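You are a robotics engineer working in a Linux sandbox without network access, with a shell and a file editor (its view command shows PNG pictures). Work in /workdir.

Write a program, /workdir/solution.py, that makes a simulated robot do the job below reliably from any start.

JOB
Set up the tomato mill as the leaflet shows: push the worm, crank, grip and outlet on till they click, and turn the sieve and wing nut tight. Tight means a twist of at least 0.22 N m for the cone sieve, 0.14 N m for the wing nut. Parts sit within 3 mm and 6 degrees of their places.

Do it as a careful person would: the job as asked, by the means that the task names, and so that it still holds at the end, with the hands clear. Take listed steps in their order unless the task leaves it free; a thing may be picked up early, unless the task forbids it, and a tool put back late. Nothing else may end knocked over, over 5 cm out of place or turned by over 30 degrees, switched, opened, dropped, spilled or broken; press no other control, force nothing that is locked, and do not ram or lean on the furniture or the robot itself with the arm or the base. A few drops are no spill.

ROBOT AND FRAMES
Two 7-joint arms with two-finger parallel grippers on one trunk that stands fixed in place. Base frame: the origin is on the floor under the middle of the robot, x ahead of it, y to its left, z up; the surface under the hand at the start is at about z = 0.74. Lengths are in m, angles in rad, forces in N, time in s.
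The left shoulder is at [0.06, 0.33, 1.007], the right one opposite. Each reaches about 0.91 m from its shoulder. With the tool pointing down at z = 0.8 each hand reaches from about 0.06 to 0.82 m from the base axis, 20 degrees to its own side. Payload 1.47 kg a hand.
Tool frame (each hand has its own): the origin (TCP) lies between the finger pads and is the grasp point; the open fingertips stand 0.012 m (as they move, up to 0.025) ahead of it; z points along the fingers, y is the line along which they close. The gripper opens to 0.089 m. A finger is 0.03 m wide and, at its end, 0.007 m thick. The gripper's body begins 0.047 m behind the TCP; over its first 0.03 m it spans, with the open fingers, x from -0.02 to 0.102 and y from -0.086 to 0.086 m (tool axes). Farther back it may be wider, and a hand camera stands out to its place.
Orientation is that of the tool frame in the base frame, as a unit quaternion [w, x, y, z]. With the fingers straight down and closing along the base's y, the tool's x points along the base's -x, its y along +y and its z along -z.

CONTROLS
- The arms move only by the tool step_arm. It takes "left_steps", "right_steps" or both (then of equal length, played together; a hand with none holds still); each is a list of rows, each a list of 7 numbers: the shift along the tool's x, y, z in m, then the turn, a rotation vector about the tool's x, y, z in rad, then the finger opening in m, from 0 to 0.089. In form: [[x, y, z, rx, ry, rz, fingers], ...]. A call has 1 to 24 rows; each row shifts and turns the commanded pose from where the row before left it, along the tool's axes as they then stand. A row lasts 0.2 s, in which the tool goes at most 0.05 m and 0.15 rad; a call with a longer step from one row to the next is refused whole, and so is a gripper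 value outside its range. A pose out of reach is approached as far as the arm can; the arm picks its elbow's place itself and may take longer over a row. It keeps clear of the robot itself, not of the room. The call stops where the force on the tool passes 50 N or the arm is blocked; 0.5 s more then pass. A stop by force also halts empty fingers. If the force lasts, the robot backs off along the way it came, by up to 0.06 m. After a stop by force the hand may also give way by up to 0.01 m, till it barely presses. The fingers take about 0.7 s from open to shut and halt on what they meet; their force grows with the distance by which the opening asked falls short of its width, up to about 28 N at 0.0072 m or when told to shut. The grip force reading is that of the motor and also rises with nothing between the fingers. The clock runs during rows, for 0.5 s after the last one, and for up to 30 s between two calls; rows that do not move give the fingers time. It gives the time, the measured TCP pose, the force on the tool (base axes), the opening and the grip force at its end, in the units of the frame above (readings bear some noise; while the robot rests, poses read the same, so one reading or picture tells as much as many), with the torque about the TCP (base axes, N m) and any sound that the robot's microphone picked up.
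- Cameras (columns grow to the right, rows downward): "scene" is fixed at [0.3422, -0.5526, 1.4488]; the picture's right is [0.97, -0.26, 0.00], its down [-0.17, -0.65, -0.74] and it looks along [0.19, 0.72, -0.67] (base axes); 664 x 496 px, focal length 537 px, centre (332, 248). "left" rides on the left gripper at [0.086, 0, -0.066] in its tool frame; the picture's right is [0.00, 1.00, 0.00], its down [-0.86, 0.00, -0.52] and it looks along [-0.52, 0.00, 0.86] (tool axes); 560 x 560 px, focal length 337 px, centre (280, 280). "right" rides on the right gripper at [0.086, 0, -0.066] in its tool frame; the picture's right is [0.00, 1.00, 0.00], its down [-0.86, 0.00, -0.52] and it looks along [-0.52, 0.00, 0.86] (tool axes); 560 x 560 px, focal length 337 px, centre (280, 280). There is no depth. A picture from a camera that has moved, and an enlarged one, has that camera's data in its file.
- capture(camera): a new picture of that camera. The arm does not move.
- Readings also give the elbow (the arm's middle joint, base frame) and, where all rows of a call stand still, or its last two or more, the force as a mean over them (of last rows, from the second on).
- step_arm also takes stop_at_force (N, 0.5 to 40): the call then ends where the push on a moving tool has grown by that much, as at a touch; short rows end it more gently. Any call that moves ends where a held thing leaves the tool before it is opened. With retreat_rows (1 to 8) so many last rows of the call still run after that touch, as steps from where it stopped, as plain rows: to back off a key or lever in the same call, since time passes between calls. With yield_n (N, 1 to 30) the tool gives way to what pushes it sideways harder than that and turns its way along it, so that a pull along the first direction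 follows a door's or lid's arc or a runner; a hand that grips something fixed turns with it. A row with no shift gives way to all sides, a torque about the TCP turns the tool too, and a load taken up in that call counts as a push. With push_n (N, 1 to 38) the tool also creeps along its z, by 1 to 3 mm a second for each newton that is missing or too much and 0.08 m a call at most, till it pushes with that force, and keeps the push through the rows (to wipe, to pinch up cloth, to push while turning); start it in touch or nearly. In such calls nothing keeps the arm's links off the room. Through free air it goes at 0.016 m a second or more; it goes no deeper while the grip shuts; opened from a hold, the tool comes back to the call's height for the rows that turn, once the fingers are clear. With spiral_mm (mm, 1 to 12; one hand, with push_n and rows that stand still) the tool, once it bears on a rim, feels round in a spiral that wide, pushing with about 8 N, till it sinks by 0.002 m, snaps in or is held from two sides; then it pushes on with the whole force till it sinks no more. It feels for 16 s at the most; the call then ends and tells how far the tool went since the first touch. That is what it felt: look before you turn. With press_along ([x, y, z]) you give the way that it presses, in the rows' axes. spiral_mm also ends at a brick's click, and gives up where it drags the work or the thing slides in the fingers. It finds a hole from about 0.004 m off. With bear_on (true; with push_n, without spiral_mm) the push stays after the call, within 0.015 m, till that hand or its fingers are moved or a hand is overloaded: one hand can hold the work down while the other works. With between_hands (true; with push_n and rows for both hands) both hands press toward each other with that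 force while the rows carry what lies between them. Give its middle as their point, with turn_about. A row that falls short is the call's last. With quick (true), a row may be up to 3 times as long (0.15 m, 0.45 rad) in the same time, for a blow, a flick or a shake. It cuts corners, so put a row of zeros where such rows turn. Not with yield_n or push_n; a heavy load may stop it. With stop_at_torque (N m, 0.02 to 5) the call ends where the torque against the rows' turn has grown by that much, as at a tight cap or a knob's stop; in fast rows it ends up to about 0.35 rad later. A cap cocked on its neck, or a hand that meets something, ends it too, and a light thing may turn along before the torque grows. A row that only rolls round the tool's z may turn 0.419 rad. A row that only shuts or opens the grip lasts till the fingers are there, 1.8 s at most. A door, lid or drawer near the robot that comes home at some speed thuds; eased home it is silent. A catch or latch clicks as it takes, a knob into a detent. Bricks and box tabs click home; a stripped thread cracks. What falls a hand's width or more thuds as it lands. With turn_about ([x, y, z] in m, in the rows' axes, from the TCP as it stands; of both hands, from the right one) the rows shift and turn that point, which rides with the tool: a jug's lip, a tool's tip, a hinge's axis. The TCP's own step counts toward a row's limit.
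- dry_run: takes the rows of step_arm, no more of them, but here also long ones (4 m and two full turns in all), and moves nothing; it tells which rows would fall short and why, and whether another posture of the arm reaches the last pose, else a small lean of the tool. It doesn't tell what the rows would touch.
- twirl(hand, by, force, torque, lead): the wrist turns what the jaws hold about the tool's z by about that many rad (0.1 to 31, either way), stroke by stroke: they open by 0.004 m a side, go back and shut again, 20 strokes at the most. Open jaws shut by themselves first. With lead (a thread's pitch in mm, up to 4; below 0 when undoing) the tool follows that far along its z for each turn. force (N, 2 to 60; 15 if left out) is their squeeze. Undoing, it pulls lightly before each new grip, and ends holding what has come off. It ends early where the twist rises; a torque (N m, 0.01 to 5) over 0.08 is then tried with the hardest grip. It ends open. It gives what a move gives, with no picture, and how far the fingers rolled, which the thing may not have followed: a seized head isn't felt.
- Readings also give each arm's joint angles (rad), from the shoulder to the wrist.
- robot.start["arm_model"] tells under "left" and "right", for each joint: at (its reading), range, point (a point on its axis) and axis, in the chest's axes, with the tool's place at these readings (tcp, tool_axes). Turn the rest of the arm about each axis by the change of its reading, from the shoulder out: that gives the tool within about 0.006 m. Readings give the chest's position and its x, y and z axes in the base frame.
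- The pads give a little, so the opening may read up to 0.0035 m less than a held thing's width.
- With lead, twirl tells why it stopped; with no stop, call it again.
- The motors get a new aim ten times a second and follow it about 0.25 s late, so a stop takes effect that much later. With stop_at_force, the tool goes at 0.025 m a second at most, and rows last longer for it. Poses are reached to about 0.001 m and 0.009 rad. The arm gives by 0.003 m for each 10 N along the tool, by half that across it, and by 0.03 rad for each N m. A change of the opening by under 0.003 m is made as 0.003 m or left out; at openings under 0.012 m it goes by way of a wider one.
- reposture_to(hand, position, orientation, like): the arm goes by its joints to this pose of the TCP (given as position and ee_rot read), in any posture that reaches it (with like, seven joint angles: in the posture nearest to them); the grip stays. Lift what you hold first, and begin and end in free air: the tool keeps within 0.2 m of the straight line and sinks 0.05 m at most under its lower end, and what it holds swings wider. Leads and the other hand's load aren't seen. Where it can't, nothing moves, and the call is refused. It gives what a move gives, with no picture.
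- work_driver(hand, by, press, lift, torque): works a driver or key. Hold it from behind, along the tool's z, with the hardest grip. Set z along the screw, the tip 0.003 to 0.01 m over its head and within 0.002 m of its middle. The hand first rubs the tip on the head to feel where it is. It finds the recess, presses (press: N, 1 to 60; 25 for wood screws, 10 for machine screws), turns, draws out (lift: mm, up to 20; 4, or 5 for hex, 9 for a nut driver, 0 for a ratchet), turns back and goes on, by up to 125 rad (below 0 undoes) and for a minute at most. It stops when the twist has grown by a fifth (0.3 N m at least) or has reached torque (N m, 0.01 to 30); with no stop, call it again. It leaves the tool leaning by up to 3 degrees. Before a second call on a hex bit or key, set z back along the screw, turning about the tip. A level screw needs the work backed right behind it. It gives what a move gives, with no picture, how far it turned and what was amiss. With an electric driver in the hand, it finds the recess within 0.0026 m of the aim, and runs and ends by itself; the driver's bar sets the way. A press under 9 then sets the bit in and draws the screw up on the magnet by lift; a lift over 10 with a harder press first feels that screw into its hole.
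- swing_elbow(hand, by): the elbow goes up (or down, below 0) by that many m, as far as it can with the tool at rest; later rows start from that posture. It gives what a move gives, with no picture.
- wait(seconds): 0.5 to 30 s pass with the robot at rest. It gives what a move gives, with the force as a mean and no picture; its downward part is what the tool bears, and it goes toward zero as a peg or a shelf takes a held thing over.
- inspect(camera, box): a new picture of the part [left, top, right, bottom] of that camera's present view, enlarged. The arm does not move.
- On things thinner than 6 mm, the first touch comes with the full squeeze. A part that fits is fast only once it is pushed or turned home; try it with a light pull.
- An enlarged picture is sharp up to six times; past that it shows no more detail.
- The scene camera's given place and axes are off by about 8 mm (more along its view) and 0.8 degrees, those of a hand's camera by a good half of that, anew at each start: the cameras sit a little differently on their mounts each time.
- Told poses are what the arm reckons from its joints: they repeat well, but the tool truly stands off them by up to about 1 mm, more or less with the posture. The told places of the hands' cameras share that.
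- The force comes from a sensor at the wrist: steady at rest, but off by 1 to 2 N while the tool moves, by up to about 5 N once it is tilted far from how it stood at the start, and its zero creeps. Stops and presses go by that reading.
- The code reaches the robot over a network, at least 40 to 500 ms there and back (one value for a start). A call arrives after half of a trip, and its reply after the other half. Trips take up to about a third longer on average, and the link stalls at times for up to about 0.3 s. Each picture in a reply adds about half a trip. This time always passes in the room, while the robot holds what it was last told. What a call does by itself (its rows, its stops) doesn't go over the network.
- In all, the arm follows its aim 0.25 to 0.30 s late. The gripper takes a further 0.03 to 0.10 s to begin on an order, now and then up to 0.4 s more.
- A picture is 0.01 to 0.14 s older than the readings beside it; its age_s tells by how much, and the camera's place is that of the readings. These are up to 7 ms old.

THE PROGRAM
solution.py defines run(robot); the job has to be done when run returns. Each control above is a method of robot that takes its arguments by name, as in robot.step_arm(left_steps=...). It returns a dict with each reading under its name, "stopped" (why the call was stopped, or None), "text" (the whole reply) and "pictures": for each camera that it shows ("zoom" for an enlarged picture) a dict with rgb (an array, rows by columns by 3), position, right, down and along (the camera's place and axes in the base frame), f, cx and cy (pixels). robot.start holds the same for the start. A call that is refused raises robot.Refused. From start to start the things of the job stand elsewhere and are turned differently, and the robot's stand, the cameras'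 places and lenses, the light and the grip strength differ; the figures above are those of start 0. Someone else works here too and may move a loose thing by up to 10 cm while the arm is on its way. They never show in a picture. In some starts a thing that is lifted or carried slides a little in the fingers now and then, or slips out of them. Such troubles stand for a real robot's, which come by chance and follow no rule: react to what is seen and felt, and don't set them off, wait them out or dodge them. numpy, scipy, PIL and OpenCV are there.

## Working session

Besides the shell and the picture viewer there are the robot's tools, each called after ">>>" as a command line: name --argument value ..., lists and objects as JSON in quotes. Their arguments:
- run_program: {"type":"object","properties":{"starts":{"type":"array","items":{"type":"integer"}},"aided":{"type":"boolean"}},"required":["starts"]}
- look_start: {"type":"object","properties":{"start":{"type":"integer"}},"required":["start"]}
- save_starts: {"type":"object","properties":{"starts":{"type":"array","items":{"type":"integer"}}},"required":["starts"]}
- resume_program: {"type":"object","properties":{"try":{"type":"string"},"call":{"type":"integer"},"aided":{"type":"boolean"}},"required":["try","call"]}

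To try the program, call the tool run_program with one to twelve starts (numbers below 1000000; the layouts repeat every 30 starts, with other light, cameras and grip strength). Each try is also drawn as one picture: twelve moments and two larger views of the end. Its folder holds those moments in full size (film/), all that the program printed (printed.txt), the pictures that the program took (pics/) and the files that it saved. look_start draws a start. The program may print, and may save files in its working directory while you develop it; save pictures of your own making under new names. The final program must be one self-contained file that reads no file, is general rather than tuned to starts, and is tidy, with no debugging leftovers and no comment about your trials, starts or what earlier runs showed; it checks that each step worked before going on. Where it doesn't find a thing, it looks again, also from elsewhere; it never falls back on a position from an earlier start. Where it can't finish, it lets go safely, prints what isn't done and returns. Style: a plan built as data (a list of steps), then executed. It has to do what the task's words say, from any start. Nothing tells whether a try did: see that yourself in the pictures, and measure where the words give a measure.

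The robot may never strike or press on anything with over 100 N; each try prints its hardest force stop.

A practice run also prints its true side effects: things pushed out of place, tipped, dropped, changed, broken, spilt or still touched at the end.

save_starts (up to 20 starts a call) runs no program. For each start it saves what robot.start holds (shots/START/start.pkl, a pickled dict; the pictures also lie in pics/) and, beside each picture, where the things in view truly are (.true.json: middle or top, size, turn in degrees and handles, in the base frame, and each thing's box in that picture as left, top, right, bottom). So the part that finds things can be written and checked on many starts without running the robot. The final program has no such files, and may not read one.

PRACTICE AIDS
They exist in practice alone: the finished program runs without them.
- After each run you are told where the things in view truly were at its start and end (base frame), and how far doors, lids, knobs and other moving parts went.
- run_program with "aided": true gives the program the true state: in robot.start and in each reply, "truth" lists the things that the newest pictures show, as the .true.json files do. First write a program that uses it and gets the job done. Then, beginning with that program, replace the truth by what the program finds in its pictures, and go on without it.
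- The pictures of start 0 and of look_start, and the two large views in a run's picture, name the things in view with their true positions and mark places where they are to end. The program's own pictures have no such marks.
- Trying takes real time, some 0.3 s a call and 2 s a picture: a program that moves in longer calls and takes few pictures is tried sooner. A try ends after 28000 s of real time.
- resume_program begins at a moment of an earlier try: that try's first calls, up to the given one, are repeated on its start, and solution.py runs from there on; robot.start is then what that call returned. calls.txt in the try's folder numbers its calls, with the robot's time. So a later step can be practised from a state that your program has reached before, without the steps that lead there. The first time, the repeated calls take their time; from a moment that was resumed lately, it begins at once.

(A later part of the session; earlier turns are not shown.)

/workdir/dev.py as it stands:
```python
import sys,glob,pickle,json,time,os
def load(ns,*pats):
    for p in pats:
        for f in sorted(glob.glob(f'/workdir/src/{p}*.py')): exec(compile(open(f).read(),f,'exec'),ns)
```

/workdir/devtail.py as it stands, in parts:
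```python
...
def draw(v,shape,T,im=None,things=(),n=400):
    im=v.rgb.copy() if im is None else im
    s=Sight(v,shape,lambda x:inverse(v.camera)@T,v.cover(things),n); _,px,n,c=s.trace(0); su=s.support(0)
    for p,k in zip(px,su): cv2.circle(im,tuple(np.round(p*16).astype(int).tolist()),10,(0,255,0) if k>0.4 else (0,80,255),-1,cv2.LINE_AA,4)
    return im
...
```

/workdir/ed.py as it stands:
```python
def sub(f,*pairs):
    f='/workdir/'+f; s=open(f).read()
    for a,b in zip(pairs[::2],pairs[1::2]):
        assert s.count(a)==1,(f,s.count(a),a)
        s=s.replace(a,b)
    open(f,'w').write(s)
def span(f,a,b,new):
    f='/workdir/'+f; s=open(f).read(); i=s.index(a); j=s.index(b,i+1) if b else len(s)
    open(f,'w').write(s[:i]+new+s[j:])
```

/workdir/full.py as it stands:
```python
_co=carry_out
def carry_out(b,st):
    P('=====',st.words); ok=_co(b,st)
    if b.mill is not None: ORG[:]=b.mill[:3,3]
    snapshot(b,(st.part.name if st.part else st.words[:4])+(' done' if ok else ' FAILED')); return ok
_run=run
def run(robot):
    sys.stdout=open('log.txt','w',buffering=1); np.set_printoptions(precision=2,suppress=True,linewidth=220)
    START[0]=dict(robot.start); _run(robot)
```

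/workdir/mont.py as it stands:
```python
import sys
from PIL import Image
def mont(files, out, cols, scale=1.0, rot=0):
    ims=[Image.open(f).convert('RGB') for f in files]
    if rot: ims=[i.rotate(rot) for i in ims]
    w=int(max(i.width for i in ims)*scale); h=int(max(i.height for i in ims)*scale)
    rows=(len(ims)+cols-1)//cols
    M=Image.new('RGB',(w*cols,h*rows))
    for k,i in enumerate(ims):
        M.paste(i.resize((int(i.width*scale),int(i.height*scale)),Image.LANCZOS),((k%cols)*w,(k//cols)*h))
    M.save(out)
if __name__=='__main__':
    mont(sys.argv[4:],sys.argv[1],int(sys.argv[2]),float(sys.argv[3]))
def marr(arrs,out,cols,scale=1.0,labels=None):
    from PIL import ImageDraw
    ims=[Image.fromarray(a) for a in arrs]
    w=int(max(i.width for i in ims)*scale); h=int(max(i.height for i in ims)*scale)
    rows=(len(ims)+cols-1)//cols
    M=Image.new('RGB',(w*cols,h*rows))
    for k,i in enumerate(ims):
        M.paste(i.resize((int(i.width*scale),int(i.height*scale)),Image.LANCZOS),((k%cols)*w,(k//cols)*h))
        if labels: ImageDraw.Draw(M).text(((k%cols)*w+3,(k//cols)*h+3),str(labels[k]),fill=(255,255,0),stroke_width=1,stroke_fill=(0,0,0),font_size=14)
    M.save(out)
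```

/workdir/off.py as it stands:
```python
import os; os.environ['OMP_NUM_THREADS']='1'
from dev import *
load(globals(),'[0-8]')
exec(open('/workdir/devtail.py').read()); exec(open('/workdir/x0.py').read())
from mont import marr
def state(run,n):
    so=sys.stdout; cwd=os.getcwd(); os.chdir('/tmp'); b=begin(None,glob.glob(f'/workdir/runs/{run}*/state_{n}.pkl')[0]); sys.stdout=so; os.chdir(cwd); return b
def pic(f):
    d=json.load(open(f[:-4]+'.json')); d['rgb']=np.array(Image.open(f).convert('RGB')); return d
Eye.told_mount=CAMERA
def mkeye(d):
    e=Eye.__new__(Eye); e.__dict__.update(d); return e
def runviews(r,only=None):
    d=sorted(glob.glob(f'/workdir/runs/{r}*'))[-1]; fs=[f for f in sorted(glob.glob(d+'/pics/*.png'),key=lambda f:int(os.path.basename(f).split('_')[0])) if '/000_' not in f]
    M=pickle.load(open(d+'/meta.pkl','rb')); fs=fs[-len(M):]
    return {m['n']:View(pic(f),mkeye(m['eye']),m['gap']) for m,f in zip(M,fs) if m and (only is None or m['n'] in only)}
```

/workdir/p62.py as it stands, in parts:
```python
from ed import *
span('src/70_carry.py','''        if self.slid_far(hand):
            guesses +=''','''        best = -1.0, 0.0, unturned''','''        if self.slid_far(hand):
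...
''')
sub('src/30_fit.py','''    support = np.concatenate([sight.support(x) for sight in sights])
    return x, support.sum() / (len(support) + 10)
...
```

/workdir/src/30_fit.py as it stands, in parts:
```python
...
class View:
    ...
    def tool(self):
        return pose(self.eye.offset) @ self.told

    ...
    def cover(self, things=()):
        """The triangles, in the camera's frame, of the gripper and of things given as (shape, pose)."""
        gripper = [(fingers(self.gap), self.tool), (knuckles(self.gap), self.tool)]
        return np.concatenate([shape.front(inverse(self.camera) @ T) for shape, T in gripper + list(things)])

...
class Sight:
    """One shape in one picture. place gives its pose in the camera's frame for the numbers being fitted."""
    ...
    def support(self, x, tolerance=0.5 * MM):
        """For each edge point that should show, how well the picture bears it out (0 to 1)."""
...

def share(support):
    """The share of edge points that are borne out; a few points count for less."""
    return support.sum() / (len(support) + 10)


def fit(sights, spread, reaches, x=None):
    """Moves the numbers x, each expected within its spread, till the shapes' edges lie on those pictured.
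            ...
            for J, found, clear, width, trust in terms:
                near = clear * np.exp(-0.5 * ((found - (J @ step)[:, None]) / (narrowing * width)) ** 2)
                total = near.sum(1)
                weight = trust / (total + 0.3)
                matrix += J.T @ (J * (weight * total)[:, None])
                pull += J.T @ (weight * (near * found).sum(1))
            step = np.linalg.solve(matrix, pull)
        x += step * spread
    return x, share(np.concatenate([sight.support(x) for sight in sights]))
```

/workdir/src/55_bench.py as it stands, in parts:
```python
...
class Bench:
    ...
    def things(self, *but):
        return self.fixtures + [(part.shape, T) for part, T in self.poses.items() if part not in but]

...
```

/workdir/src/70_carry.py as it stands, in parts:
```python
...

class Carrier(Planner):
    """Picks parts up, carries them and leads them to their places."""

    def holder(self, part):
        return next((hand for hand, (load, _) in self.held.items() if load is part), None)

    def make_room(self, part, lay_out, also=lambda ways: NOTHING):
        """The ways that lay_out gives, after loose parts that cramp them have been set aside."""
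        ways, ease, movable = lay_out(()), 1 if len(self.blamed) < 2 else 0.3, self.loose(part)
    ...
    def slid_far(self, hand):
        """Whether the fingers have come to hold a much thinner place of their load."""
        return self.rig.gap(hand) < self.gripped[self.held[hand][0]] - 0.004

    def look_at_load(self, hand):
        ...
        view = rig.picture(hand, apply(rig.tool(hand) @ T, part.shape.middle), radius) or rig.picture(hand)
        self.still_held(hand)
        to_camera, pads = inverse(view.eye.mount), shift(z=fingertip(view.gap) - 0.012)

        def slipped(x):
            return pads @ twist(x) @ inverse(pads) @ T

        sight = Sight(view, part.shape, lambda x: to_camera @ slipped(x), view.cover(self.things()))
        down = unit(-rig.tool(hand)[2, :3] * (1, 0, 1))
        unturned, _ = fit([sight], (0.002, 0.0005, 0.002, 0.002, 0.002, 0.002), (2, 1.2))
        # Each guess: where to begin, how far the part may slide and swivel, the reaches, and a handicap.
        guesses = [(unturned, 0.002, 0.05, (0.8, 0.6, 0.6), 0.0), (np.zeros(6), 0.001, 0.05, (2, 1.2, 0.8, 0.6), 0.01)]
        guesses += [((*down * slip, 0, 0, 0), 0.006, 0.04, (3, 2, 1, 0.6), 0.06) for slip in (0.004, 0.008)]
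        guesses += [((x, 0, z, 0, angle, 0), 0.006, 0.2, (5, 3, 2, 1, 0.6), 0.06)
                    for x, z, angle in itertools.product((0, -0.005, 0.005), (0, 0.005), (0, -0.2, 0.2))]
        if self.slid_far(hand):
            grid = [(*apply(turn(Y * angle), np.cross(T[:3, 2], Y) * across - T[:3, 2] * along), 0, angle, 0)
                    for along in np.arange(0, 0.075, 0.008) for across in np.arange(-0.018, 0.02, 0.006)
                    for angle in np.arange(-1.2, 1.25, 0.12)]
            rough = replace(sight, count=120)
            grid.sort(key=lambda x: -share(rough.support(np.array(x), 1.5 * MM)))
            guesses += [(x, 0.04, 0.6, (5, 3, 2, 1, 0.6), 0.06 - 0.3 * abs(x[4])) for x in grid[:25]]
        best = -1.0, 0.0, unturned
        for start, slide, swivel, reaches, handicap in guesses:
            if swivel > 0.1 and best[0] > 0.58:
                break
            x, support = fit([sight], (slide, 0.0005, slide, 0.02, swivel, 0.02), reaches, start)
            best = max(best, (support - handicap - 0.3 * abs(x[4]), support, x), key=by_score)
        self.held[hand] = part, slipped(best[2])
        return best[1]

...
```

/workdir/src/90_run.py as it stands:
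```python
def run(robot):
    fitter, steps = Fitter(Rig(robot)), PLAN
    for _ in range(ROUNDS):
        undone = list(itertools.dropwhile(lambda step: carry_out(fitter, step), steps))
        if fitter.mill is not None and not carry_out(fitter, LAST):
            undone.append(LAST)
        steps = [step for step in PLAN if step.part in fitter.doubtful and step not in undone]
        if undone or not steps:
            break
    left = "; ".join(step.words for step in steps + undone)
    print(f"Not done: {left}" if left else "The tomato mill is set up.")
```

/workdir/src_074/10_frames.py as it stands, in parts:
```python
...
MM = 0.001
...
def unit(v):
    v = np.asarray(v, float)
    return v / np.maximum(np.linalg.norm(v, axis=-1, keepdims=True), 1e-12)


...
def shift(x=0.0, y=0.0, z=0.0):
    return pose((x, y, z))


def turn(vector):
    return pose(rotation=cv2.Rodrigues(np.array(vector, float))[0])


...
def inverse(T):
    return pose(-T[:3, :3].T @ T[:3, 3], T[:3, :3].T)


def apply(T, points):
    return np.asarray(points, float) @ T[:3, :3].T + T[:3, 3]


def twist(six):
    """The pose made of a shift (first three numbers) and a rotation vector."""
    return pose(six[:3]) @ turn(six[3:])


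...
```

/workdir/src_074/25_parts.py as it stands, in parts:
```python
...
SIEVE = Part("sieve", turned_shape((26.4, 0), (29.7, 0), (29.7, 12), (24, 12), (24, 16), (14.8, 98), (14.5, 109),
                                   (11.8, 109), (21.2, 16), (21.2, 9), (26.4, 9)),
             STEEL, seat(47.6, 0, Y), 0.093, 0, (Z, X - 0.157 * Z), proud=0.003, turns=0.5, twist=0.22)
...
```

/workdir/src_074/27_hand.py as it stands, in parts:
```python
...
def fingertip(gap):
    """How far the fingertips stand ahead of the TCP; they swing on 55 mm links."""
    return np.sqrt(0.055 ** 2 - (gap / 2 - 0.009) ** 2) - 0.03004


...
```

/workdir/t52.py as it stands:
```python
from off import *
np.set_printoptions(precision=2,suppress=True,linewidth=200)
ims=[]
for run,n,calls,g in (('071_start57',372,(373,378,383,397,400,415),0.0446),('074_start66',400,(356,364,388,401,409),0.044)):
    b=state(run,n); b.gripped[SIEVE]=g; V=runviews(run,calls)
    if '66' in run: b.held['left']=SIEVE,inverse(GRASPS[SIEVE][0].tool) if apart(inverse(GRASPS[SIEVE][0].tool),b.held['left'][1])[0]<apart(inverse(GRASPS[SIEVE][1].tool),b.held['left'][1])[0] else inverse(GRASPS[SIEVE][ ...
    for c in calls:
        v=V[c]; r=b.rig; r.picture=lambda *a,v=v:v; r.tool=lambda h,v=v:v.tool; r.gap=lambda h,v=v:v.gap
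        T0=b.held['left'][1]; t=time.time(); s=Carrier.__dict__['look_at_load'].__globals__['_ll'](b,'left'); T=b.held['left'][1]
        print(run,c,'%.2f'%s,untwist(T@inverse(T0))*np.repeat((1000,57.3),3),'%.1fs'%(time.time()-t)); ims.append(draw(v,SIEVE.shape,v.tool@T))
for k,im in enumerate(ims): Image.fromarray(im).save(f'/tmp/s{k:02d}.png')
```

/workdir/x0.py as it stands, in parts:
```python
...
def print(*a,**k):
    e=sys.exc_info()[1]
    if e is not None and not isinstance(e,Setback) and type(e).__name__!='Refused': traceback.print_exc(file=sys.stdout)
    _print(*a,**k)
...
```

View /tmp/m.png

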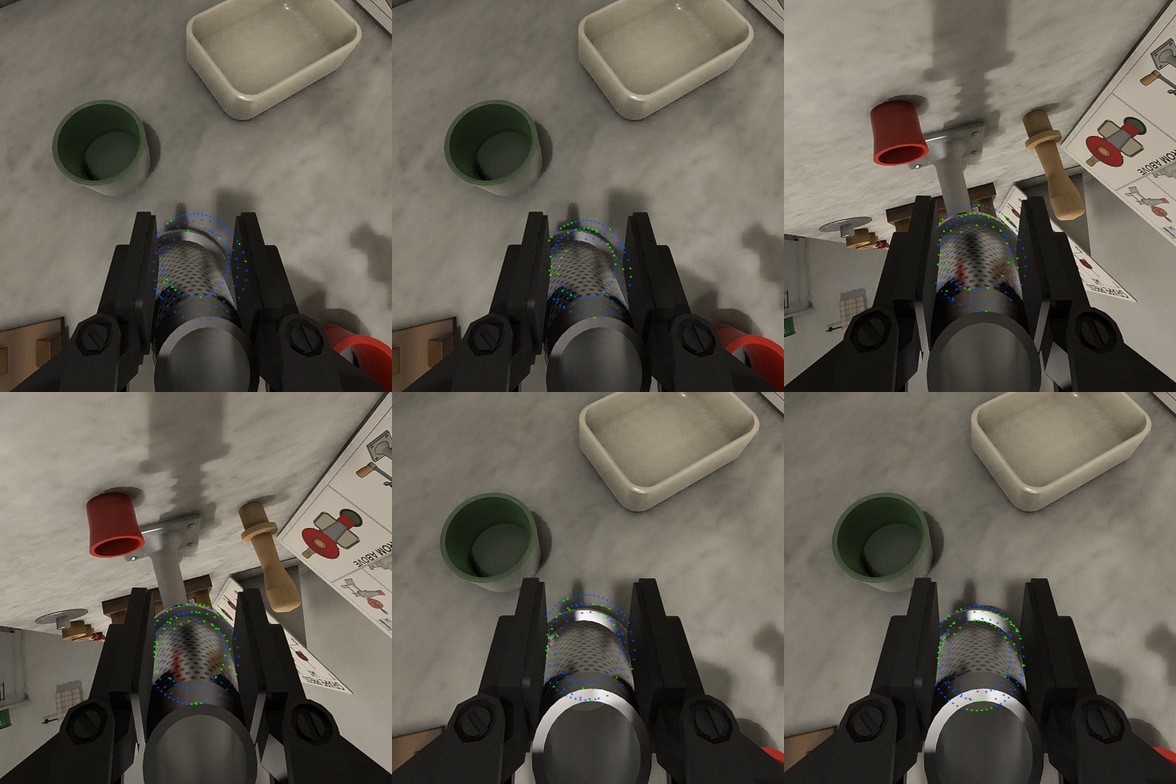

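```bash
cd /workdir && cat > t53.py <<'E'
from off import *
np.set_printoptions(precision=2,suppress=True,linewidth=200)
run='074_start66'; b=state(run,400); V=runviews(run,(356,364,388)); v=V[356]; ims=[]
T=inverse(v.tool)@b.taken_from[SIEVE]; T=T@shift(z=0.04)
for c in V:
    v=V[c]; pads=shift(z=fingertip(v.gap)-0.012)
    sl=lambda x:pads@twist(x)@inverse(pads)@T
    s=Sight(v,SIEVE.shape,lambda x:inverse(v.eye.mount)@sl(x),v.cover(b.things())); rough=replace(s,count=120)
    G=[((along,across,angle),np.array((*apply(turn(Y * angle), np.cross(T[:3, 2], Y) * across - T[:3, 2] * along), 0, angle, 0))) for along in np.arange(0, 0.085, 0.008) for across in np.arange(-0.018, 0.02, 0.006) for angle in np.arange(-1.2, 1.25, 0.12)]
    R=[(rough.support(x,1.5*MM),g,x) for g,x in G]; R.sort(key=lambda e:-e[0].sum()/(len(e[0])+60)); out=[]
    for k,(su,g,x) in enumerate(R[:30]):
        x2,sup=fit([s],(0.04,0.0005,0.04,0.04,0.6,0.04),(5,3,2,1,0.6),x); n=len(s.support(x2)); out.append((sup*(n+10)/(n+100),k,sup,n,np.array(g)*(1000,1000,57),x2))
    out.sort(key=lambda e:-e[0])
    for o in out[:3]: print(c,'%.2f %d %.2f %d'%o[:4],o[4],o[5]*np.repeat((1000,57.3),3))
    ims+=[draw(v,SIEVE.shape,v.tool@sl(o[5])) for o in out[:2]]
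for k,im in enumerate(ims[:6]): Image.fromarray(im).save(f'/tmp/s{k:02d}.png')
E
rm -f /tmp/s??.png; python t53.py; python mont.py /tmp/m.png 3 0.7 /tmp/s??.png
```

```text
356 0.25 17 0.41 139 [ 24.   -18.     6.84] [-42.57  -0.61  12.3    0.13   7.67   0.74]
356 0.25 0 0.37 176 [ 56.   -18.     6.84] [-45.87  -0.4   21.21  -0.55   4.14  -0.37]
356 0.24 9 0.36 175 [ 48.   -18.     6.84] [-45.38  -0.34  18.38  -0.57   3.39  -0.15]
364 0.37 8 0.63 118 [ 16.   -18.     6.84] [-39.89  -1.08  11.89   0.25  10.55   1.37]
364 0.30 3 0.43 191 [ 48.   -18.     6.84] [-46.71  -0.56  22.27  -0.36   6.58   0.04]
364 0.29 1 0.42 196 [ 56.   -18.     6.84] [-47.96  -0.44  23.7   -0.41   6.26  -0.22]
388 0.29 0 0.48 135 [ 40. -18.  -0.] [-41.87  -1.4   12.37  -0.29   1.21   1.33]
388 0.29 6 0.48 133 [ 32. -18.  -0.] [-42.18  -1.32  12.47  -0.08   1.36   0.96]
388 0.25 1 0.38 162 [ 48. -18.  -0.] [-48.53  -0.45  17.75  -0.19   1.48  -0.11]
```

View /tmp/m.png

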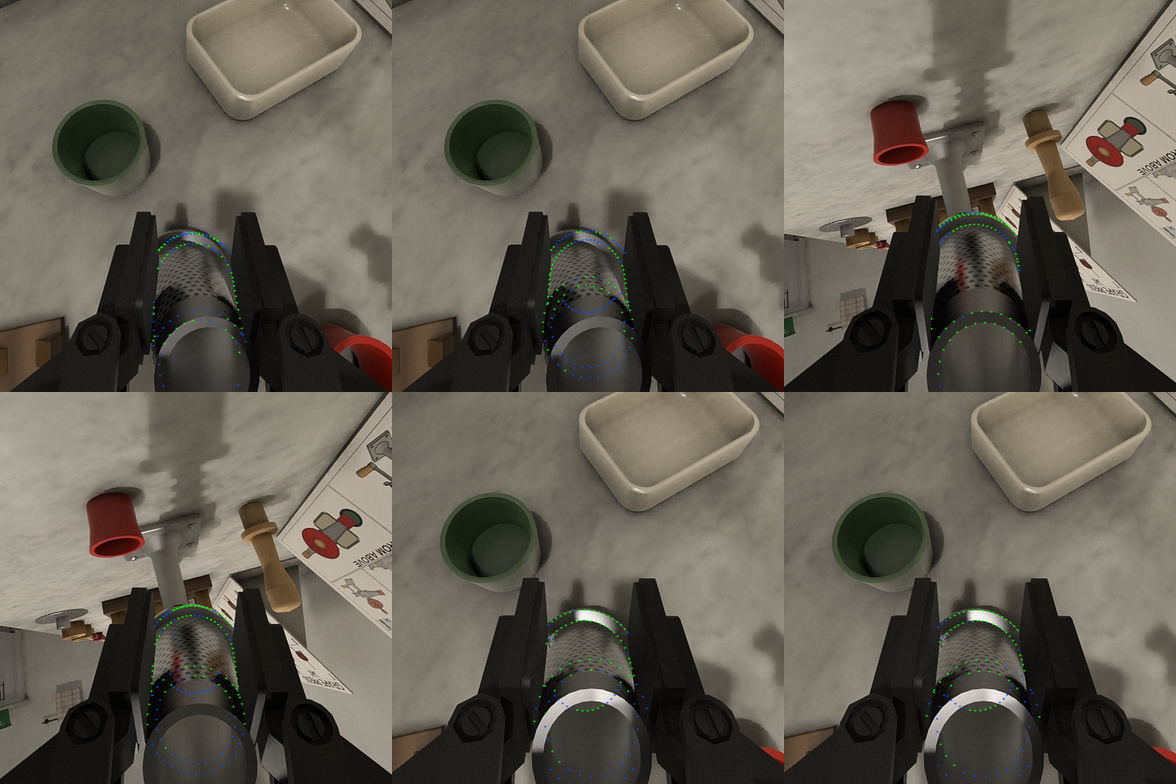

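```bash
cd /workdir && cat > p63.py <<'E'
from ed import *
span('src/70_carry.py','''        if self.slid_far(hand):
            grid =''','''        best = -1.0, 0.0, unturned''','')
sub('src/30_fit.py','''def share(support):
    """The share of edge points that are borne out; a few points count for less."""
    return support.sum() / (len(support) + 10)
''','''def borne_out(support, few=10):
    """The share of edge points that a picture bears out; it counts for less where they are few."""
    return support.sum() / (len(support) + few)
''','return x, share(','return x, borne_out(')
sub('src/70_carry.py','''        down = unit(-rig.tool(hand)[2, :3] * (1, 0, 1))
''','''        if self.slid_far(hand):
            T = slipped(long_slip(sight, T[:3, 2]))
        down = unit(-rig.tool(hand)[2, :3] * (1, 0, 1))
''','''class Carrier(Planner):''','''def long_slip(sight, axis):
    """The slide and swivel between the pads, however large, that best suit a picture of a part with that axis."""
    rough = replace(sight, count=120)
    grid = [np.r_[apply(turn(Y * angle), np.cross(axis, Y) * across - axis * along), Y * angle]
            for along in np.arange(0, 0.075, 0.008) for across in np.arange(-0.024, 0.025, 0.006)
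            for angle in np.arange(-1.2, 1.25, 0.12)]
    grid.sort(key=lambda x: -borne_out(rough.support(x, 1.5 * MM), 60))
    fits = [fit([sight], (0.04, 0.0005, 0.04, 0.04, 0.6, 0.04), (5, 3, 2, 1, 0.6), x)[0] for x in grid[:30]]
    return max([np.zeros(6), *fits], key=lambda x: borne_out(sight.support(x), 100))


class Carrier(Planner):''')
E
PYTHONPATH=. python p63.py; python t52.py; grep -n "def twist" -A4 src/10_frames.py;  ./mk.sh "src/90_run.py x0.py full.py"; sed -n 1,15p src/00_head.py
```

```text
071_start57 373 0.73 [-1.5   2.84 60.77 -2.26 37.28 -3.82] 11.3s
071_start57 378 0.72 [-0.23  0.89  3.76  3.24  2.84  1.55] 9.6s
071_start57 383 0.73 [-0.37  0.03  0.25  0.04  1.06 -0.07] 10.8s
071_start57 397 0.69 [-10.38   0.08  19.75   0.3   54.12   0.47] 8.8s
071_start57 400 0.64 [-0.28  0.04  0.19  0.1  -0.46  0.04] 9.4s
071_start57 415 0.71 [-2.27  0.39  3.13  0.95  8.65  0.46] 8.6s
074_start66 356 0.70 [-41.49  -2.61  10.51   2.71   9.09   5.  ] 9.0s
074_start66 364 0.72 [-0.5  -0.65  0.36 -2.95  1.28 -2.04] 10.7s
074_start66 388 0.75 [-0.68 -0.24  1.32 -0.83 -5.39 -0.49] 10.3s
074_start66 401 0.78 [-0.3   0.    0.43  0.03 -1.56 -0.  ] 8.5s
074_start66 409 0.43 [-25.1    0.01  31.98   0.08   6.62   0.28] 11.4s
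52:def twist(six):
53-    """The pose made of a shift (first three numbers) and a rotation vector."""
54-    return pose(six[:3]) @ turn(six[3:])
55-
56-
"""Sets up the tomato mill in the order of its leaflet."""
import contextlib
import functools
import itertools
import re
from dataclasses import dataclass, replace

import cv2
import numpy as np
from scipy import ndimage
from scipy.sparse.csgraph import dijkstra
from scipy.spatial import cKDTree
from scipy.spatial.distance import cdist
from scipy.spatial.transform import Rotation
```

>>> run_program --starts '[66,72,73,74,75,76,77,78,79,80]'

```text
start 66: the program ran to its end; ended at 1332 s after 655 calls; force stops 0; side effects: none; picture: runs/075_start66/film.png
truly, at the start (base frame, m): brass bush middle [0.477, 0.034, 0.745], turned 161.0 degrees; red hopper middle [0.469, 0.563, 0.778], turned 122.0 degrees; beech pusher middle [0.801, 0.198, 0.796], turned 42.0 degrees; sauce dish middle [0.755, 0.472, 0.758], turned -89.0 degrees; skin cup middle [0.607, 0.45, 0.763], turned 110.0 degrees; white worm middle [0.498, 0.344, 0.766], turned 72.0 degrees; cone sieve middle [0.622, 0.36, 0.794], turned -86.0 degrees; skin outlet middle [0.666, 0.271, 0.759], turned -22.0 degrees; mill crank middle [0.5, 0.134, 0.752], turned 5.0 degrees; wing nut middle [0.609, 0.123, 0.753], turned -91.0 degrees; crank grip middle [0.596, 0.201, 0.768], turned -72.0 degrees; oak stave middle [0.595, -0.099, 0.801], turned -180.0 degrees; oak stave middle [0.635, -0.099, 0.801], turned -180.0 degrees; oak stave middle [0.595, -0.151, 0.801], turned -180.0 degrees; strainer disc middle [0.49, -0.115, 0.752], turned 90.0 degrees; oak stave middle [0.635, -0.151, 0.801], turned -180.0 degrees
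truly, at the end (base frame, m): brass bush middle [0.7, 0.118, 0.87], turned -180.0 degrees; red hopper middle [0.7, 0.17, 0.945], turned 108.0 degrees; beech pusher middle [0.701, 0.17, 0.958], turned -16.0 degrees; sauce dish middle [0.702, 0.271, 0.758], turned -90.0 degrees; skin cup middle [0.701, 0.357, 0.763], turned -44.0 degrees; cone sieve middle [0.7, 0.271, 0.87], turned -180.0 degrees; skin outlet middle [0.7, 0.334, 0.87], turned 0.0 degrees; mill crank middle [0.7, 0.088, 0.825], turned 1.0 degrees; wing nut middle [0.7, 0.08, 0.87], turned -180.0 degrees; crank grip middle [0.701, 0.064, 0.78], turned -180.0 degrees; oak spacer middle [0.475, -0.22, 0.755], turned 90.0 degrees; oak stave middle [0.595, -0.151, 0.801], turned -180.0 degrees; worm rest middle [0.495, 0.335, 0.751], turned -108.0 degrees; oak stave middle [0.595, -0.099, 0.801], turned -180.0 degrees; strainer disc middle [0.49, -0.115, 0.752], turned 90.0 degrees; oak spacer middle [0.468, -0.3, 0.755], turned 90.0 degrees

start 72: the program ran to its end; ended at 1319 s after 665 calls; force stops 0; side effects: none; picture: runs/075_start72/film.png
truly, at the start (base frame, m): brass bush middle [0.511, 0.024, 0.745], turned -39.0 degrees; red hopper middle [0.409, 0.404, 0.778], turned 86.0 degrees; beech pusher middle [0.635, 0.154, 0.796], turned 122.0 degrees; sauce dish middle [0.846, 0.368, 0.758], turned -46.0 degrees; skin cup middle [0.686, 0.24, 0.763], turned -6.0 degrees; white worm middle [0.427, 0.202, 0.766], turned 79.0 degrees; cone sieve middle [0.595, 0.346, 0.794], turned -116.0 degrees; skin outlet middle [0.519, 0.137, 0.759], turned 145.0 degrees; mill crank middle [0.529, -0.134, 0.752], turned 30.0 degrees; wing nut middle [0.666, -0.069, 0.753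], turned -135.0 degrees; crank grip middle [0.745, 0.109, 0.768], turned -133.0 degrees; worm rest middle [0.425, 0.191, 0.751], turned -101.0 degrees; oak stave middle [0.545, -0.249, 0.801], turned -180.0 degrees
truly, at the end (base frame, m): brass bush middle [0.65, -0.032, 0.87], turned 0.0 degrees; red hopper middle [0.651, 0.018, 0.945], turned -33.0 degrees; beech pusher middle [0.651, 0.018, 0.958], turned 153.0 degrees; sauce dish middle [0.651, 0.121, 0.758], turned -90.0 degrees; skin cup middle [0.65, 0.206, 0.763], turned -7.0 degrees; cone sieve middle [0.65, 0.121, 0.87], turned 0.0 degrees; skin outlet middle [0.65, 0.184, 0.87], turned -180.0 degrees; mill crank middle [0.65, -0.062, 0.825], turned 2.0 degrees; wing nut middle [0.65, -0.07, 0.87], turned -180.0 degrees; crank grip middle [0.65, -0.086, 0.78], turned 180.0 degrees; oak stave middle [0.545, -0.301, 0.801], turned -180.0 degrees; oak stave middle [0.545, -0.249, 0.801], turned -180.0 degrees; oak spacer middle [0.425, -0.37, 0.755], turned 90.0 degrees; strainer disc middle [0.44, -0.265, 0.752], turned 90.0 degrees; oak stave middle [0.585, -0.249, 0.801], turned -180.0 degrees; oak stave middle [0.625, -0.301, 0.801], turned -180.0 degrees

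start 73: the program ran to its end; ended at 1280 s after 682 calls; force stops 0; side effects: none; picture: runs/075_start73/film.png
truly, at the start (base frame, m): brass bush middle [0.363, -0.078, 0.745], turned -103.0 degrees; red hopper middle [0.422, 0.41, 0.778], turned 83.0 degrees; beech pusher middle [0.472, -0.091, 0.796], turned -91.0 degrees; sauce dish middle [0.577, 0.433, 0.758], turned 145.0 degrees; skin cup middle [0.641, 0.182, 0.763], turned -136.0 degrees; white worm middle [0.453, 0.184, 0.766], turned 86.0 degrees; cone sieve middle [0.652, 0.28, 0.794], turned -6.0 degrees; skin outlet middle [0.529, 0.067, 0.759], turned -76.0 degrees; mill crank middle [0.394, 0.009, 0.752], turned -4.0 degrees; wing nut middle [0.659, -0.061, 0.753], turned 92.0 degrees; crank grip middle [0.408, -0.09, 0.768], turned -179.0 degrees; oak stave middle [0.495, -0.199, 0.801], turned -180.0 degrees; worm rest middle [0.452, 0.174, 0.751], turned -94.0 degrees; oak stave middle [0.535, -0.199, 0.801], turned -180.0 degrees; oak stave middle [0.495, -0.251, 0.801], turned -180.0 degrees; oak stave middle [0.575, -0.199, 0.801], turned -180.0 degrees
truly, at the end (base frame, m): brass bush middle [0.6, 0.018, 0.87], turned -180.0 degrees; red hopper middle [0.6, 0.069, 0.945], turned 8.0 degrees; beech pusher middle [0.601, 0.069, 0.958], turned 179.0 degrees; sauce dish middle [0.6, 0.171, 0.758], turned 90.0 degrees; skin cup middle [0.601, 0.256, 0.763], turned -166.0 degrees; cone sieve middle [0.6, 0.17, 0.87], turned 0.0 degrees; skin outlet middle [0.6, 0.234, 0.87], turned 0.0 degrees; mill crank middle [0.6, -0.012, 0.825], turned 1.0 degrees; wing nut middle [0.6, -0.02, 0.87], turned -180.0 degrees; crank grip middle [0.601, -0.036, 0.78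], turned 180.0 degrees; oak stave middle [0.495, -0.199, 0.801], turned -180.0 degrees; oak stave middle [0.535, -0.251, 0.801], turned -180.0 degrees; oak stave middle [0.535, -0.199, 0.801], turned -180.0 degrees; oak spacer middle [0.375, -0.32, 0.755], turned 90.0 degrees; oak stave middle [0.575, -0.251, 0.801], turned -180.0 degrees; strainer disc middle [0.39, -0.215, 0.752], turned 90.0 degrees

start 74: the program ran to its end; ended at 1344 s after 616 calls; force stops 0; side effects: none; picture: runs/075_start74/film.png
truly, at the start (base frame, m): brass bush middle [0.716, 0.08, 0.745], turned -150.0 degrees; red hopper middle [0.481, 0.531, 0.778], turned -179.0 degrees; beech pusher middle [0.679, 0.002, 0.796], turned -8.0 degrees; sauce dish middle [0.699, 0.319, 0.758], turned 16.0 degrees; skin cup middle [0.692, 0.497, 0.763], turned -152.0 degrees; white worm middle [0.507, 0.334, 0.766], turned 124.0 degrees; cone sieve middle [0.798, 0.582, 0.794], turned 151.0 degrees; skin outlet middle [0.655, 0.582, 0.759], turned 49.0 degrees; mill crank middle [0.579, 0.162, 0.752], turned 6.0 degrees; wing nut middle [0.538, 0.093, 0.753], turned 60.0 degrees; crank grip middle [0.437, 0.151, 0.768], turned -66.0 degrees; oak stave middle [0.595, -0.099, 0.801], turned -180.0 degrees; strainer disc middle [0.49, -0.115, 0.752], turned 90.0 degrees; oak stave middle [0.595, -0.151, 0.801], turned -180.0 degrees; oak stave middle [0.635, -0.099, 0.801], turned -180.0 degrees; oak spacer middle [0.475, -0.22, 0.755], turned 90.0 degrees
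truly, at the end (base frame, m): brass bush middle [0.7, 0.118, 0.87], turned 0.0 degrees; red hopper middle [0.7, 0.169, 0.945], turned 166.0 degrees; beech pusher middle [0.7, 0.17, 0.958], turned 22.0 degrees; sauce dish middle [0.701, 0.271, 0.758], turned -90.0 degrees; skin cup middle [0.701, 0.357, 0.763], turned 163.0 degrees; cone sieve middle [0.7, 0.271, 0.87], turned 0.0 degrees; skin outlet middle [0.7, 0.334, 0.87], turned 0.0 degrees; mill crank middle [0.7, 0.088, 0.825], turned 179.0 degrees; wing nut middle [0.7, 0.08, 0.87], turned -180.0 degrees; crank grip middle [0.699, 0.064, 0.78], turned 180.0 degrees; oak spacer middle [0.475, -0.22, 0.755], turned 90.0 degrees; oak stave middle [0.595, -0.151, 0.801], turned -180.0 degrees; oak stave middle [0.595, -0.099, 0.801], turned -180.0 degrees; worm rest middle [0.513, 0.325, 0.751], turned -56.0 degrees; strainer disc middle [0.49, -0.115, 0.752], turned 90.0 degrees; oak spacer middle [0.468, -0.3, 0.755], turned 90.0 degrees

start 75: the program ran to its end; ended at 1468 s after 658 calls; force stops 0; side effects: none; picture: runs/075_start75/film.png
truly, at the start (base frame, m): brass bush middle [0.312, 0.014, 0.745], turned 179.0 degrees; red hopper middle [0.395, 0.411, 0.778], turned 0.0 degrees; beech pusher middle [0.41, -0.086, 0.796], turned 154.0 degrees; sauce dish middle [0.575, 0.415, 0.758], turned -68.0 degrees; skin cup middle [0.487, 0.262, 0.763], turned -6.0 degrees; white worm middle [0.336, 0.204, 0.766], turned 120.0 degrees; cone sieve middle [0.416, 0.03, 0.794], turned 55.0 degrees; skin outlet middle [0.355, -0.169, 0.759], turned 159.0 degrees; mill crank middle [0.291, -0.047, 0.752], turned 3.0 degrees; wing nut middle [0.502, -0.187, 0.753], turned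 -133.0 degrees; crank grip middle [0.456, 0.11, 0.768], turned -69.0 degrees; oak stave middle [0.395, -0.249, 0.801], turned -180.0 degrees; oak stave middle [0.435, -0.249, 0.801], turned -180.0 degrees; oak stave middle [0.475, -0.249, 0.801], turned -180.0 degrees; oak stave middle [0.395, -0.301, 0.801], turned -180.0 degrees; oak stave middle [0.435, -0.301, 0.801], turned -180.0 degrees
truly, at the end (base frame, m): brass bush middle [0.5, -0.032, 0.87], turned -180.0 degrees; red hopper middle [0.5, 0.02, 0.945], turned -90.0 degrees; beech pusher middle [0.499, 0.02, 0.958], turned 44.0 degrees; sauce dish middle [0.5, 0.121, 0.758], turned -90.0 degrees; skin cup middle [0.5, 0.206, 0.763], turned -20.0 degrees; cone sieve middle [0.5, 0.121, 0.87], turned 0.0 degrees; skin outlet middle [0.5, 0.184, 0.87], turned 0.0 degrees; mill crank middle [0.5, -0.062, 0.825], turned 177.0 degrees; wing nut middle [0.5, -0.07, 0.87], turned 0.0 degrees; crank grip middle [0.5, -0.086, 0.78], turned 0.0 degrees; oak stave middle [0.395, -0.301, 0.801], turned -180.0 degrees; oak stave middle [0.395, -0.249, 0.801], turned -180.0 degrees; oak stave middle [0.435, -0.301, 0.801], turned -180.0 degrees; oak stave middle [0.435, -0.249, 0.801], turned -180.0 degrees; oak stave middle [0.475, -0.301, 0.801], turned -180.0 degrees; oak spacer middle [0.275, -0.37, 0.755], turned 90.0 degrees

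start 76: the program ran to its end; ended at 1058 s after 554 calls; force stops 0; side effects: none; picture: runs/075_start76/film.png
truly, at the start (base frame, m): brass bush middle [0.506, -0.139, 0.745], turned 84.0 degrees; red hopper middle [0.443, 0.387, 0.778], turned -10.0 degrees; beech pusher middle [0.685, 0.299, 0.796], turned 133.0 degrees; sauce dish middle [0.625, 0.418, 0.758], turned -86.0 degrees; skin cup middle [0.663, 0.202, 0.763], turned -105.0 degrees; white worm middle [0.371, 0.137, 0.766], turned 79.0 degrees; cone sieve middle [0.522, 0.243, 0.794], turned -87.0 degrees; skin outlet middle [0.545, 0.153, 0.759], turned 52.0 degrees; mill crank middle [0.384, -0.034, 0.752], turned 0.0 degrees; wing nut middle [0.521, -0.052, 0.753], turned 81.0 degrees; crank grip middle [0.476, 0.061, 0.768], turned 53.0 degrees; oak stave middle [0.495, -0.249, 0.801], turned -180.0 degrees; oak stave middle [0.535, -0.249, 0.801], turned -180.0 degrees; oak stave middle [0.495, -0.301, 0.801], turned -180.0 degrees; worm rest middle [0.369, 0.127, 0.751], turned -101.0 degrees; oak stave middle [0.575, -0.249, 0.801], turned -180.0 degrees
truly, at the end (base frame, m): brass bush middle [0.6, -0.032, 0.87], turned 0.0 degrees; red hopper middle [0.6, 0.019, 0.945], turned -100.0 degrees; beech pusher middle [0.601, 0.019, 0.958], turned 58.0 degrees; sauce dish middle [0.6, 0.121, 0.758], turned -90.0 degrees; skin cup middle [0.6, 0.206, 0.763], turned -74.0 degrees; cone sieve middle [0.6, 0.121, 0.87], turned -180.0 degrees; skin outlet middle [0.6, 0.184, 0.87], turned -180.0 degrees; mill crank middle [0.6, -0.062, 0.825], turned 1.0 degrees; wing nut middle [0.6, -0.07, 0.87], turned 0.0 degrees; crank grip middle [0.601, -0.086, 0.78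], turned 0.0 degrees; oak stave middle [0.495, -0.301, 0.801], turned -180.0 degrees; oak stave middle [0.495, -0.249, 0.801], turned -180.0 degrees; oak stave middle [0.535, -0.301, 0.801], turned -180.0 degrees; oak stave middle [0.535, -0.249, 0.801], turned -180.0 degrees; strainer disc middle [0.39, -0.265, 0.752], turned 90.0 degrees; oak stave middle [0.575, -0.301, 0.801], turned -180.0 degrees

start 77: the program ran to its end; ended at 1162 s after 653 calls; force stops 0; side effects: none; picture: runs/075_start77/film.png
truly, at the start (base frame, m): brass bush middle [0.511, 0.139, 0.745], turned 178.0 degrees; red hopper middle [0.403, 0.474, 0.778], turned -11.0 degrees; beech pusher middle [0.369, 0.059, 0.796], turned -168.0 degrees; sauce dish middle [0.554, 0.451, 0.758], turned -97.0 degrees; skin cup middle [0.485, 0.329, 0.763], turned -93.0 degrees; white worm middle [0.348, 0.241, 0.766], turned 85.0 degrees; cone sieve middle [0.524, 0.218, 0.794], turned 48.0 degrees; skin outlet middle [0.629, 0.175, 0.759], turned 27.0 degrees; mill crank middle [0.423, -0.099, 0.752], turned 12.0 degrees; wing nut middle [0.551, -0.041, 0.753], turned -168.0 degrees; crank grip middle [0.532, -0.109, 0.768], turned -112.0 degrees; oak stave middle [0.495, -0.199, 0.801], turned -180.0 degrees; oak stave middle [0.535, -0.199, 0.801], turned -180.0 degrees; oak stave middle [0.495, -0.251, 0.801], turned -180.0 degrees; oak stave middle [0.535, -0.251, 0.801], turned -180.0 degrees; oak stave middle [0.575, -0.199, 0.801], turned -180.0 degrees
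truly, at the end (base frame, m): brass bush middle [0.6, 0.018, 0.87], turned 0.0 degrees; red hopper middle [0.601, 0.069, 0.945], turned -116.0 degrees; beech pusher middle [0.601, 0.069, 0.958], turned 163.0 degrees; sauce dish middle [0.599, 0.171, 0.758], turned -90.0 degrees; skin cup middle [0.602, 0.256, 0.763], turned 148.0 degrees; cone sieve middle [0.6, 0.171, 0.87], turned 180.0 degrees; skin outlet middle [0.6, 0.234, 0.87], turned 0.0 degrees; mill crank middle [0.601, -0.012, 0.825], turned 0.0 degrees; wing nut middle [0.6, -0.02, 0.87], turned -180.0 degrees; crank grip middle [0.601, -0.036, 0.78], turned -180.0 degrees; oak stave middle [0.495, -0.199, 0.801], turned -180.0 degrees; oak stave middle [0.535, -0.199, 0.801], turned -180.0 degrees; oak spacer middle [0.375, -0.32, 0.755], turned 90.0 degrees; oak stave middle [0.575, -0.251, 0.801], turned -180.0 degrees; strainer disc middle [0.39, -0.215, 0.752], turned 90.0 degrees; oak stave middle [0.575, -0.199, 0.801], turned -180.0 degrees

start 78: the program ran to its end; ended at 1234 s after 670 calls; force stops 0; side effects: none; picture: runs/075_start78/film.png
truly, at the start (base frame, m): brass bush middle [0.667, -0.006, 0.745], turned -1.0 degrees; red hopper middle [0.457, 0.524, 0.778], turned 11.0 degrees; beech pusher middle [0.594, -0.054, 0.796], turned 61.0 degrees; sauce dish middle [0.69, 0.395, 0.758], turned -118.0 degrees; skin cup middle [0.515, 0.392, 0.763], turned 40.0 degrees; white worm middle [0.404, 0.268, 0.766], turned 82.0 degrees; cone sieve middle [0.623, 0.269, 0.794], turned 59.0 degrees; skin outlet middle [0.53, 0.252, 0.759], turned 177.0 degrees; mill crank middle [0.444, -0.01, 0.752], turned 28.0 degrees; wing nut middle [0.55, 0.181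, 0.753], turned 152.0 degrees; crank grip middle [0.557, 0.088, 0.768], turned 52.0 degrees; worm rest middle [0.403, 0.258, 0.751], turned -98.0 degrees; oak stave middle [0.545, -0.149, 0.801], turned -180.0 degrees; oak stave middle [0.545, -0.201, 0.801], turned -180.0 degrees; oak stave middle [0.585, -0.149, 0.801], turned -180.0 degrees
truly, at the end (base frame, m): brass bush middle [0.65, 0.068, 0.87], turned 180.0 degrees; red hopper middle [0.651, 0.119, 0.945], turned -92.0 degrees; beech pusher middle [0.651, 0.118, 0.958], turned 121.0 degrees; sauce dish middle [0.65, 0.221, 0.758], turned -90.0 degrees; skin cup middle [0.65, 0.307, 0.763], turned 10.0 degrees; cone sieve middle [0.65, 0.221, 0.87], turned -180.0 degrees; skin outlet middle [0.65, 0.284, 0.87], turned 0.0 degrees; mill crank middle [0.65, 0.038, 0.825], turned 1.0 degrees; wing nut middle [0.65, 0.03, 0.87], turned -180.0 degrees; crank grip middle [0.651, 0.014, 0.78], turned 0.0 degrees; oak stave middle [0.545, -0.201, 0.801], turned -180.0 degrees; oak stave middle [0.545, -0.149, 0.801], turned -180.0 degrees; oak spacer middle [0.425, -0.27, 0.755], turned 90.0 degrees; oak stave middle [0.585, -0.201, 0.801], turned -180.0 degrees; oak stave middle [0.585, -0.149, 0.801], turned -180.0 degrees; strainer disc middle [0.44, -0.165, 0.752], turned 90.0 degrees

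start 79: the program ran to its end; ended at 1094 s after 589 calls; force stops 0; side effects: none; picture: runs/075_start79/film.png
truly, at the start (base frame, m): brass bush middle [0.283, -0.129, 0.745], turned -124.0 degrees; red hopper middle [0.262, 0.483, 0.778], turned 126.0 degrees; beech pusher middle [0.432, 0.103, 0.796], turned 122.0 degrees; sauce dish middle [0.403, 0.236, 0.758], turned 54.0 degrees; skin cup middle [0.546, 0.198, 0.763], turned 69.0 degrees; white worm middle [0.262, 0.195, 0.766], turned 89.0 degrees; cone sieve middle [0.562, 0.297, 0.794], turned 145.0 degrees; skin outlet middle [0.394, 0.416, 0.759], turned 171.0 degrees; mill crank middle [0.346, -0.03, 0.752], turned 33.0 degrees; wing nut middle [0.4, -0.115, 0.753], turned 171.0 degrees; crank grip middle [0.333, 0.111, 0.768], turned -3.0 degrees; oak stave middle [0.395, -0.199, 0.801], turned -180.0 degrees; oak stave middle [0.435, -0.199, 0.801], turned -180.0 degrees; oak stave middle [0.475, -0.199, 0.801], turned -180.0 degrees; oak stave middle [0.395, -0.251, 0.801], turned -180.0 degrees; oak stave middle [0.515, -0.199, 0.801], turned -180.0 degrees
truly, at the end (base frame, m): brass bush middle [0.5, 0.018, 0.87], turned -180.0 degrees; red hopper middle [0.5, 0.069, 0.945], turned -8.0 degrees; beech pusher middle [0.499, 0.068, 0.958], turned 95.0 degrees; sauce dish middle [0.5, 0.173, 0.758], turned 90.0 degrees; skin cup middle [0.5, 0.257, 0.763], turned -4.0 degrees; cone sieve middle [0.5, 0.171, 0.87], turned 0.0 degrees; skin outlet middle [0.5, 0.234, 0.87], turned -180.0 degrees; mill crank middle [0.499, -0.012, 0.825], turned 180.0 degrees; wing nut middle [0.5, -0.02, 0.87], turned -180.0 degrees; crank grip middle [0.499, -0.036, 0.78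], turned 180.0 degrees; oak stave middle [0.395, -0.251, 0.801], turned -180.0 degrees; oak stave middle [0.395, -0.199, 0.801], turned -180.0 degrees; oak stave middle [0.435, -0.251, 0.801], turned -180.0 degrees; oak stave middle [0.435, -0.199, 0.801], turned -180.0 degrees; oak stave middle [0.475, -0.251, 0.801], turned -180.0 degrees; oak stave middle [0.475, -0.199, 0.801], turned -180.0 degrees

start 80: the program ran to its end; ended at 1273 s after 708 calls; force stops 0; side effects: none; picture: runs/075_start80/film.png
truly, at the start (base frame, m): brass bush middle [0.455, -0.096, 0.745], turned -94.0 degrees; red hopper middle [0.362, 0.514, 0.778], turned 92.0 degrees; beech pusher middle [0.613, 0.022, 0.796], turned 63.0 degrees; sauce dish middle [0.64, 0.513, 0.758], turned -71.0 degrees; skin cup middle [0.544, 0.368, 0.763], turned -14.0 degrees; white worm middle [0.365, 0.3, 0.766], turned 77.0 degrees; cone sieve middle [0.591, 0.235, 0.794], turned 127.0 degrees; skin outlet middle [0.46, 0.237, 0.759], turned -17.0 degrees; mill crank middle [0.349, -0.009, 0.752], turned -26.0 degrees; wing nut middle [0.435, 0.138, 0.753], turned 95.0 degrees; crank grip middle [0.445, 0.052, 0.768], turned 108.0 degrees; oak stave middle [0.445, -0.149, 0.801], turned -180.0 degrees; oak stave middle [0.485, -0.149, 0.801], turned -180.0 degrees; oak stave middle [0.445, -0.201, 0.801], turned -180.0 degrees; worm rest middle [0.362, 0.29, 0.751], turned -103.0 degrees; oak stave middle [0.485, -0.201, 0.801], turned -180.0 degrees
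truly, at the end (base frame, m): red hopper middle [0.55, 0.119, 0.945], turned -13.0 degrees; beech pusher middle [0.551, 0.118, 0.958], turned 63.0 degrees; sauce dish middle [0.551, 0.22, 0.758], turned -89.0 degrees; skin cup middle [0.551, 0.306, 0.763], turned -43.0 degrees; cone sieve middle [0.55, 0.22, 0.87], turned 0.0 degrees; skin outlet middle [0.55, 0.284, 0.87], turned 0.0 degrees; mill crank middle [0.551, 0.038, 0.825], turned 0.0 degrees; wing nut middle [0.55, 0.03, 0.87], turned 0.0 degrees; crank grip middle [0.551, 0.014, 0.78], turned 0.0 degrees; oak stave middle [0.445, -0.201, 0.801], turned -180.0 degrees; oak stave middle [0.445, -0.149, 0.801], turned -180.0 degrees; oak stave middle [0.485, -0.201, 0.801], turned -180.0 degrees; oak stave middle [0.525, -0.149, 0.801], turned -180.0 degrees; oak spacer middle [0.325, -0.27, 0.755], turned 90.0 degrees; oak stave middle [0.565, -0.201, 0.801], turned -180.0 degrees; strainer disc middle [0.34, -0.165, 0.752], turned 90.0 degrees
```

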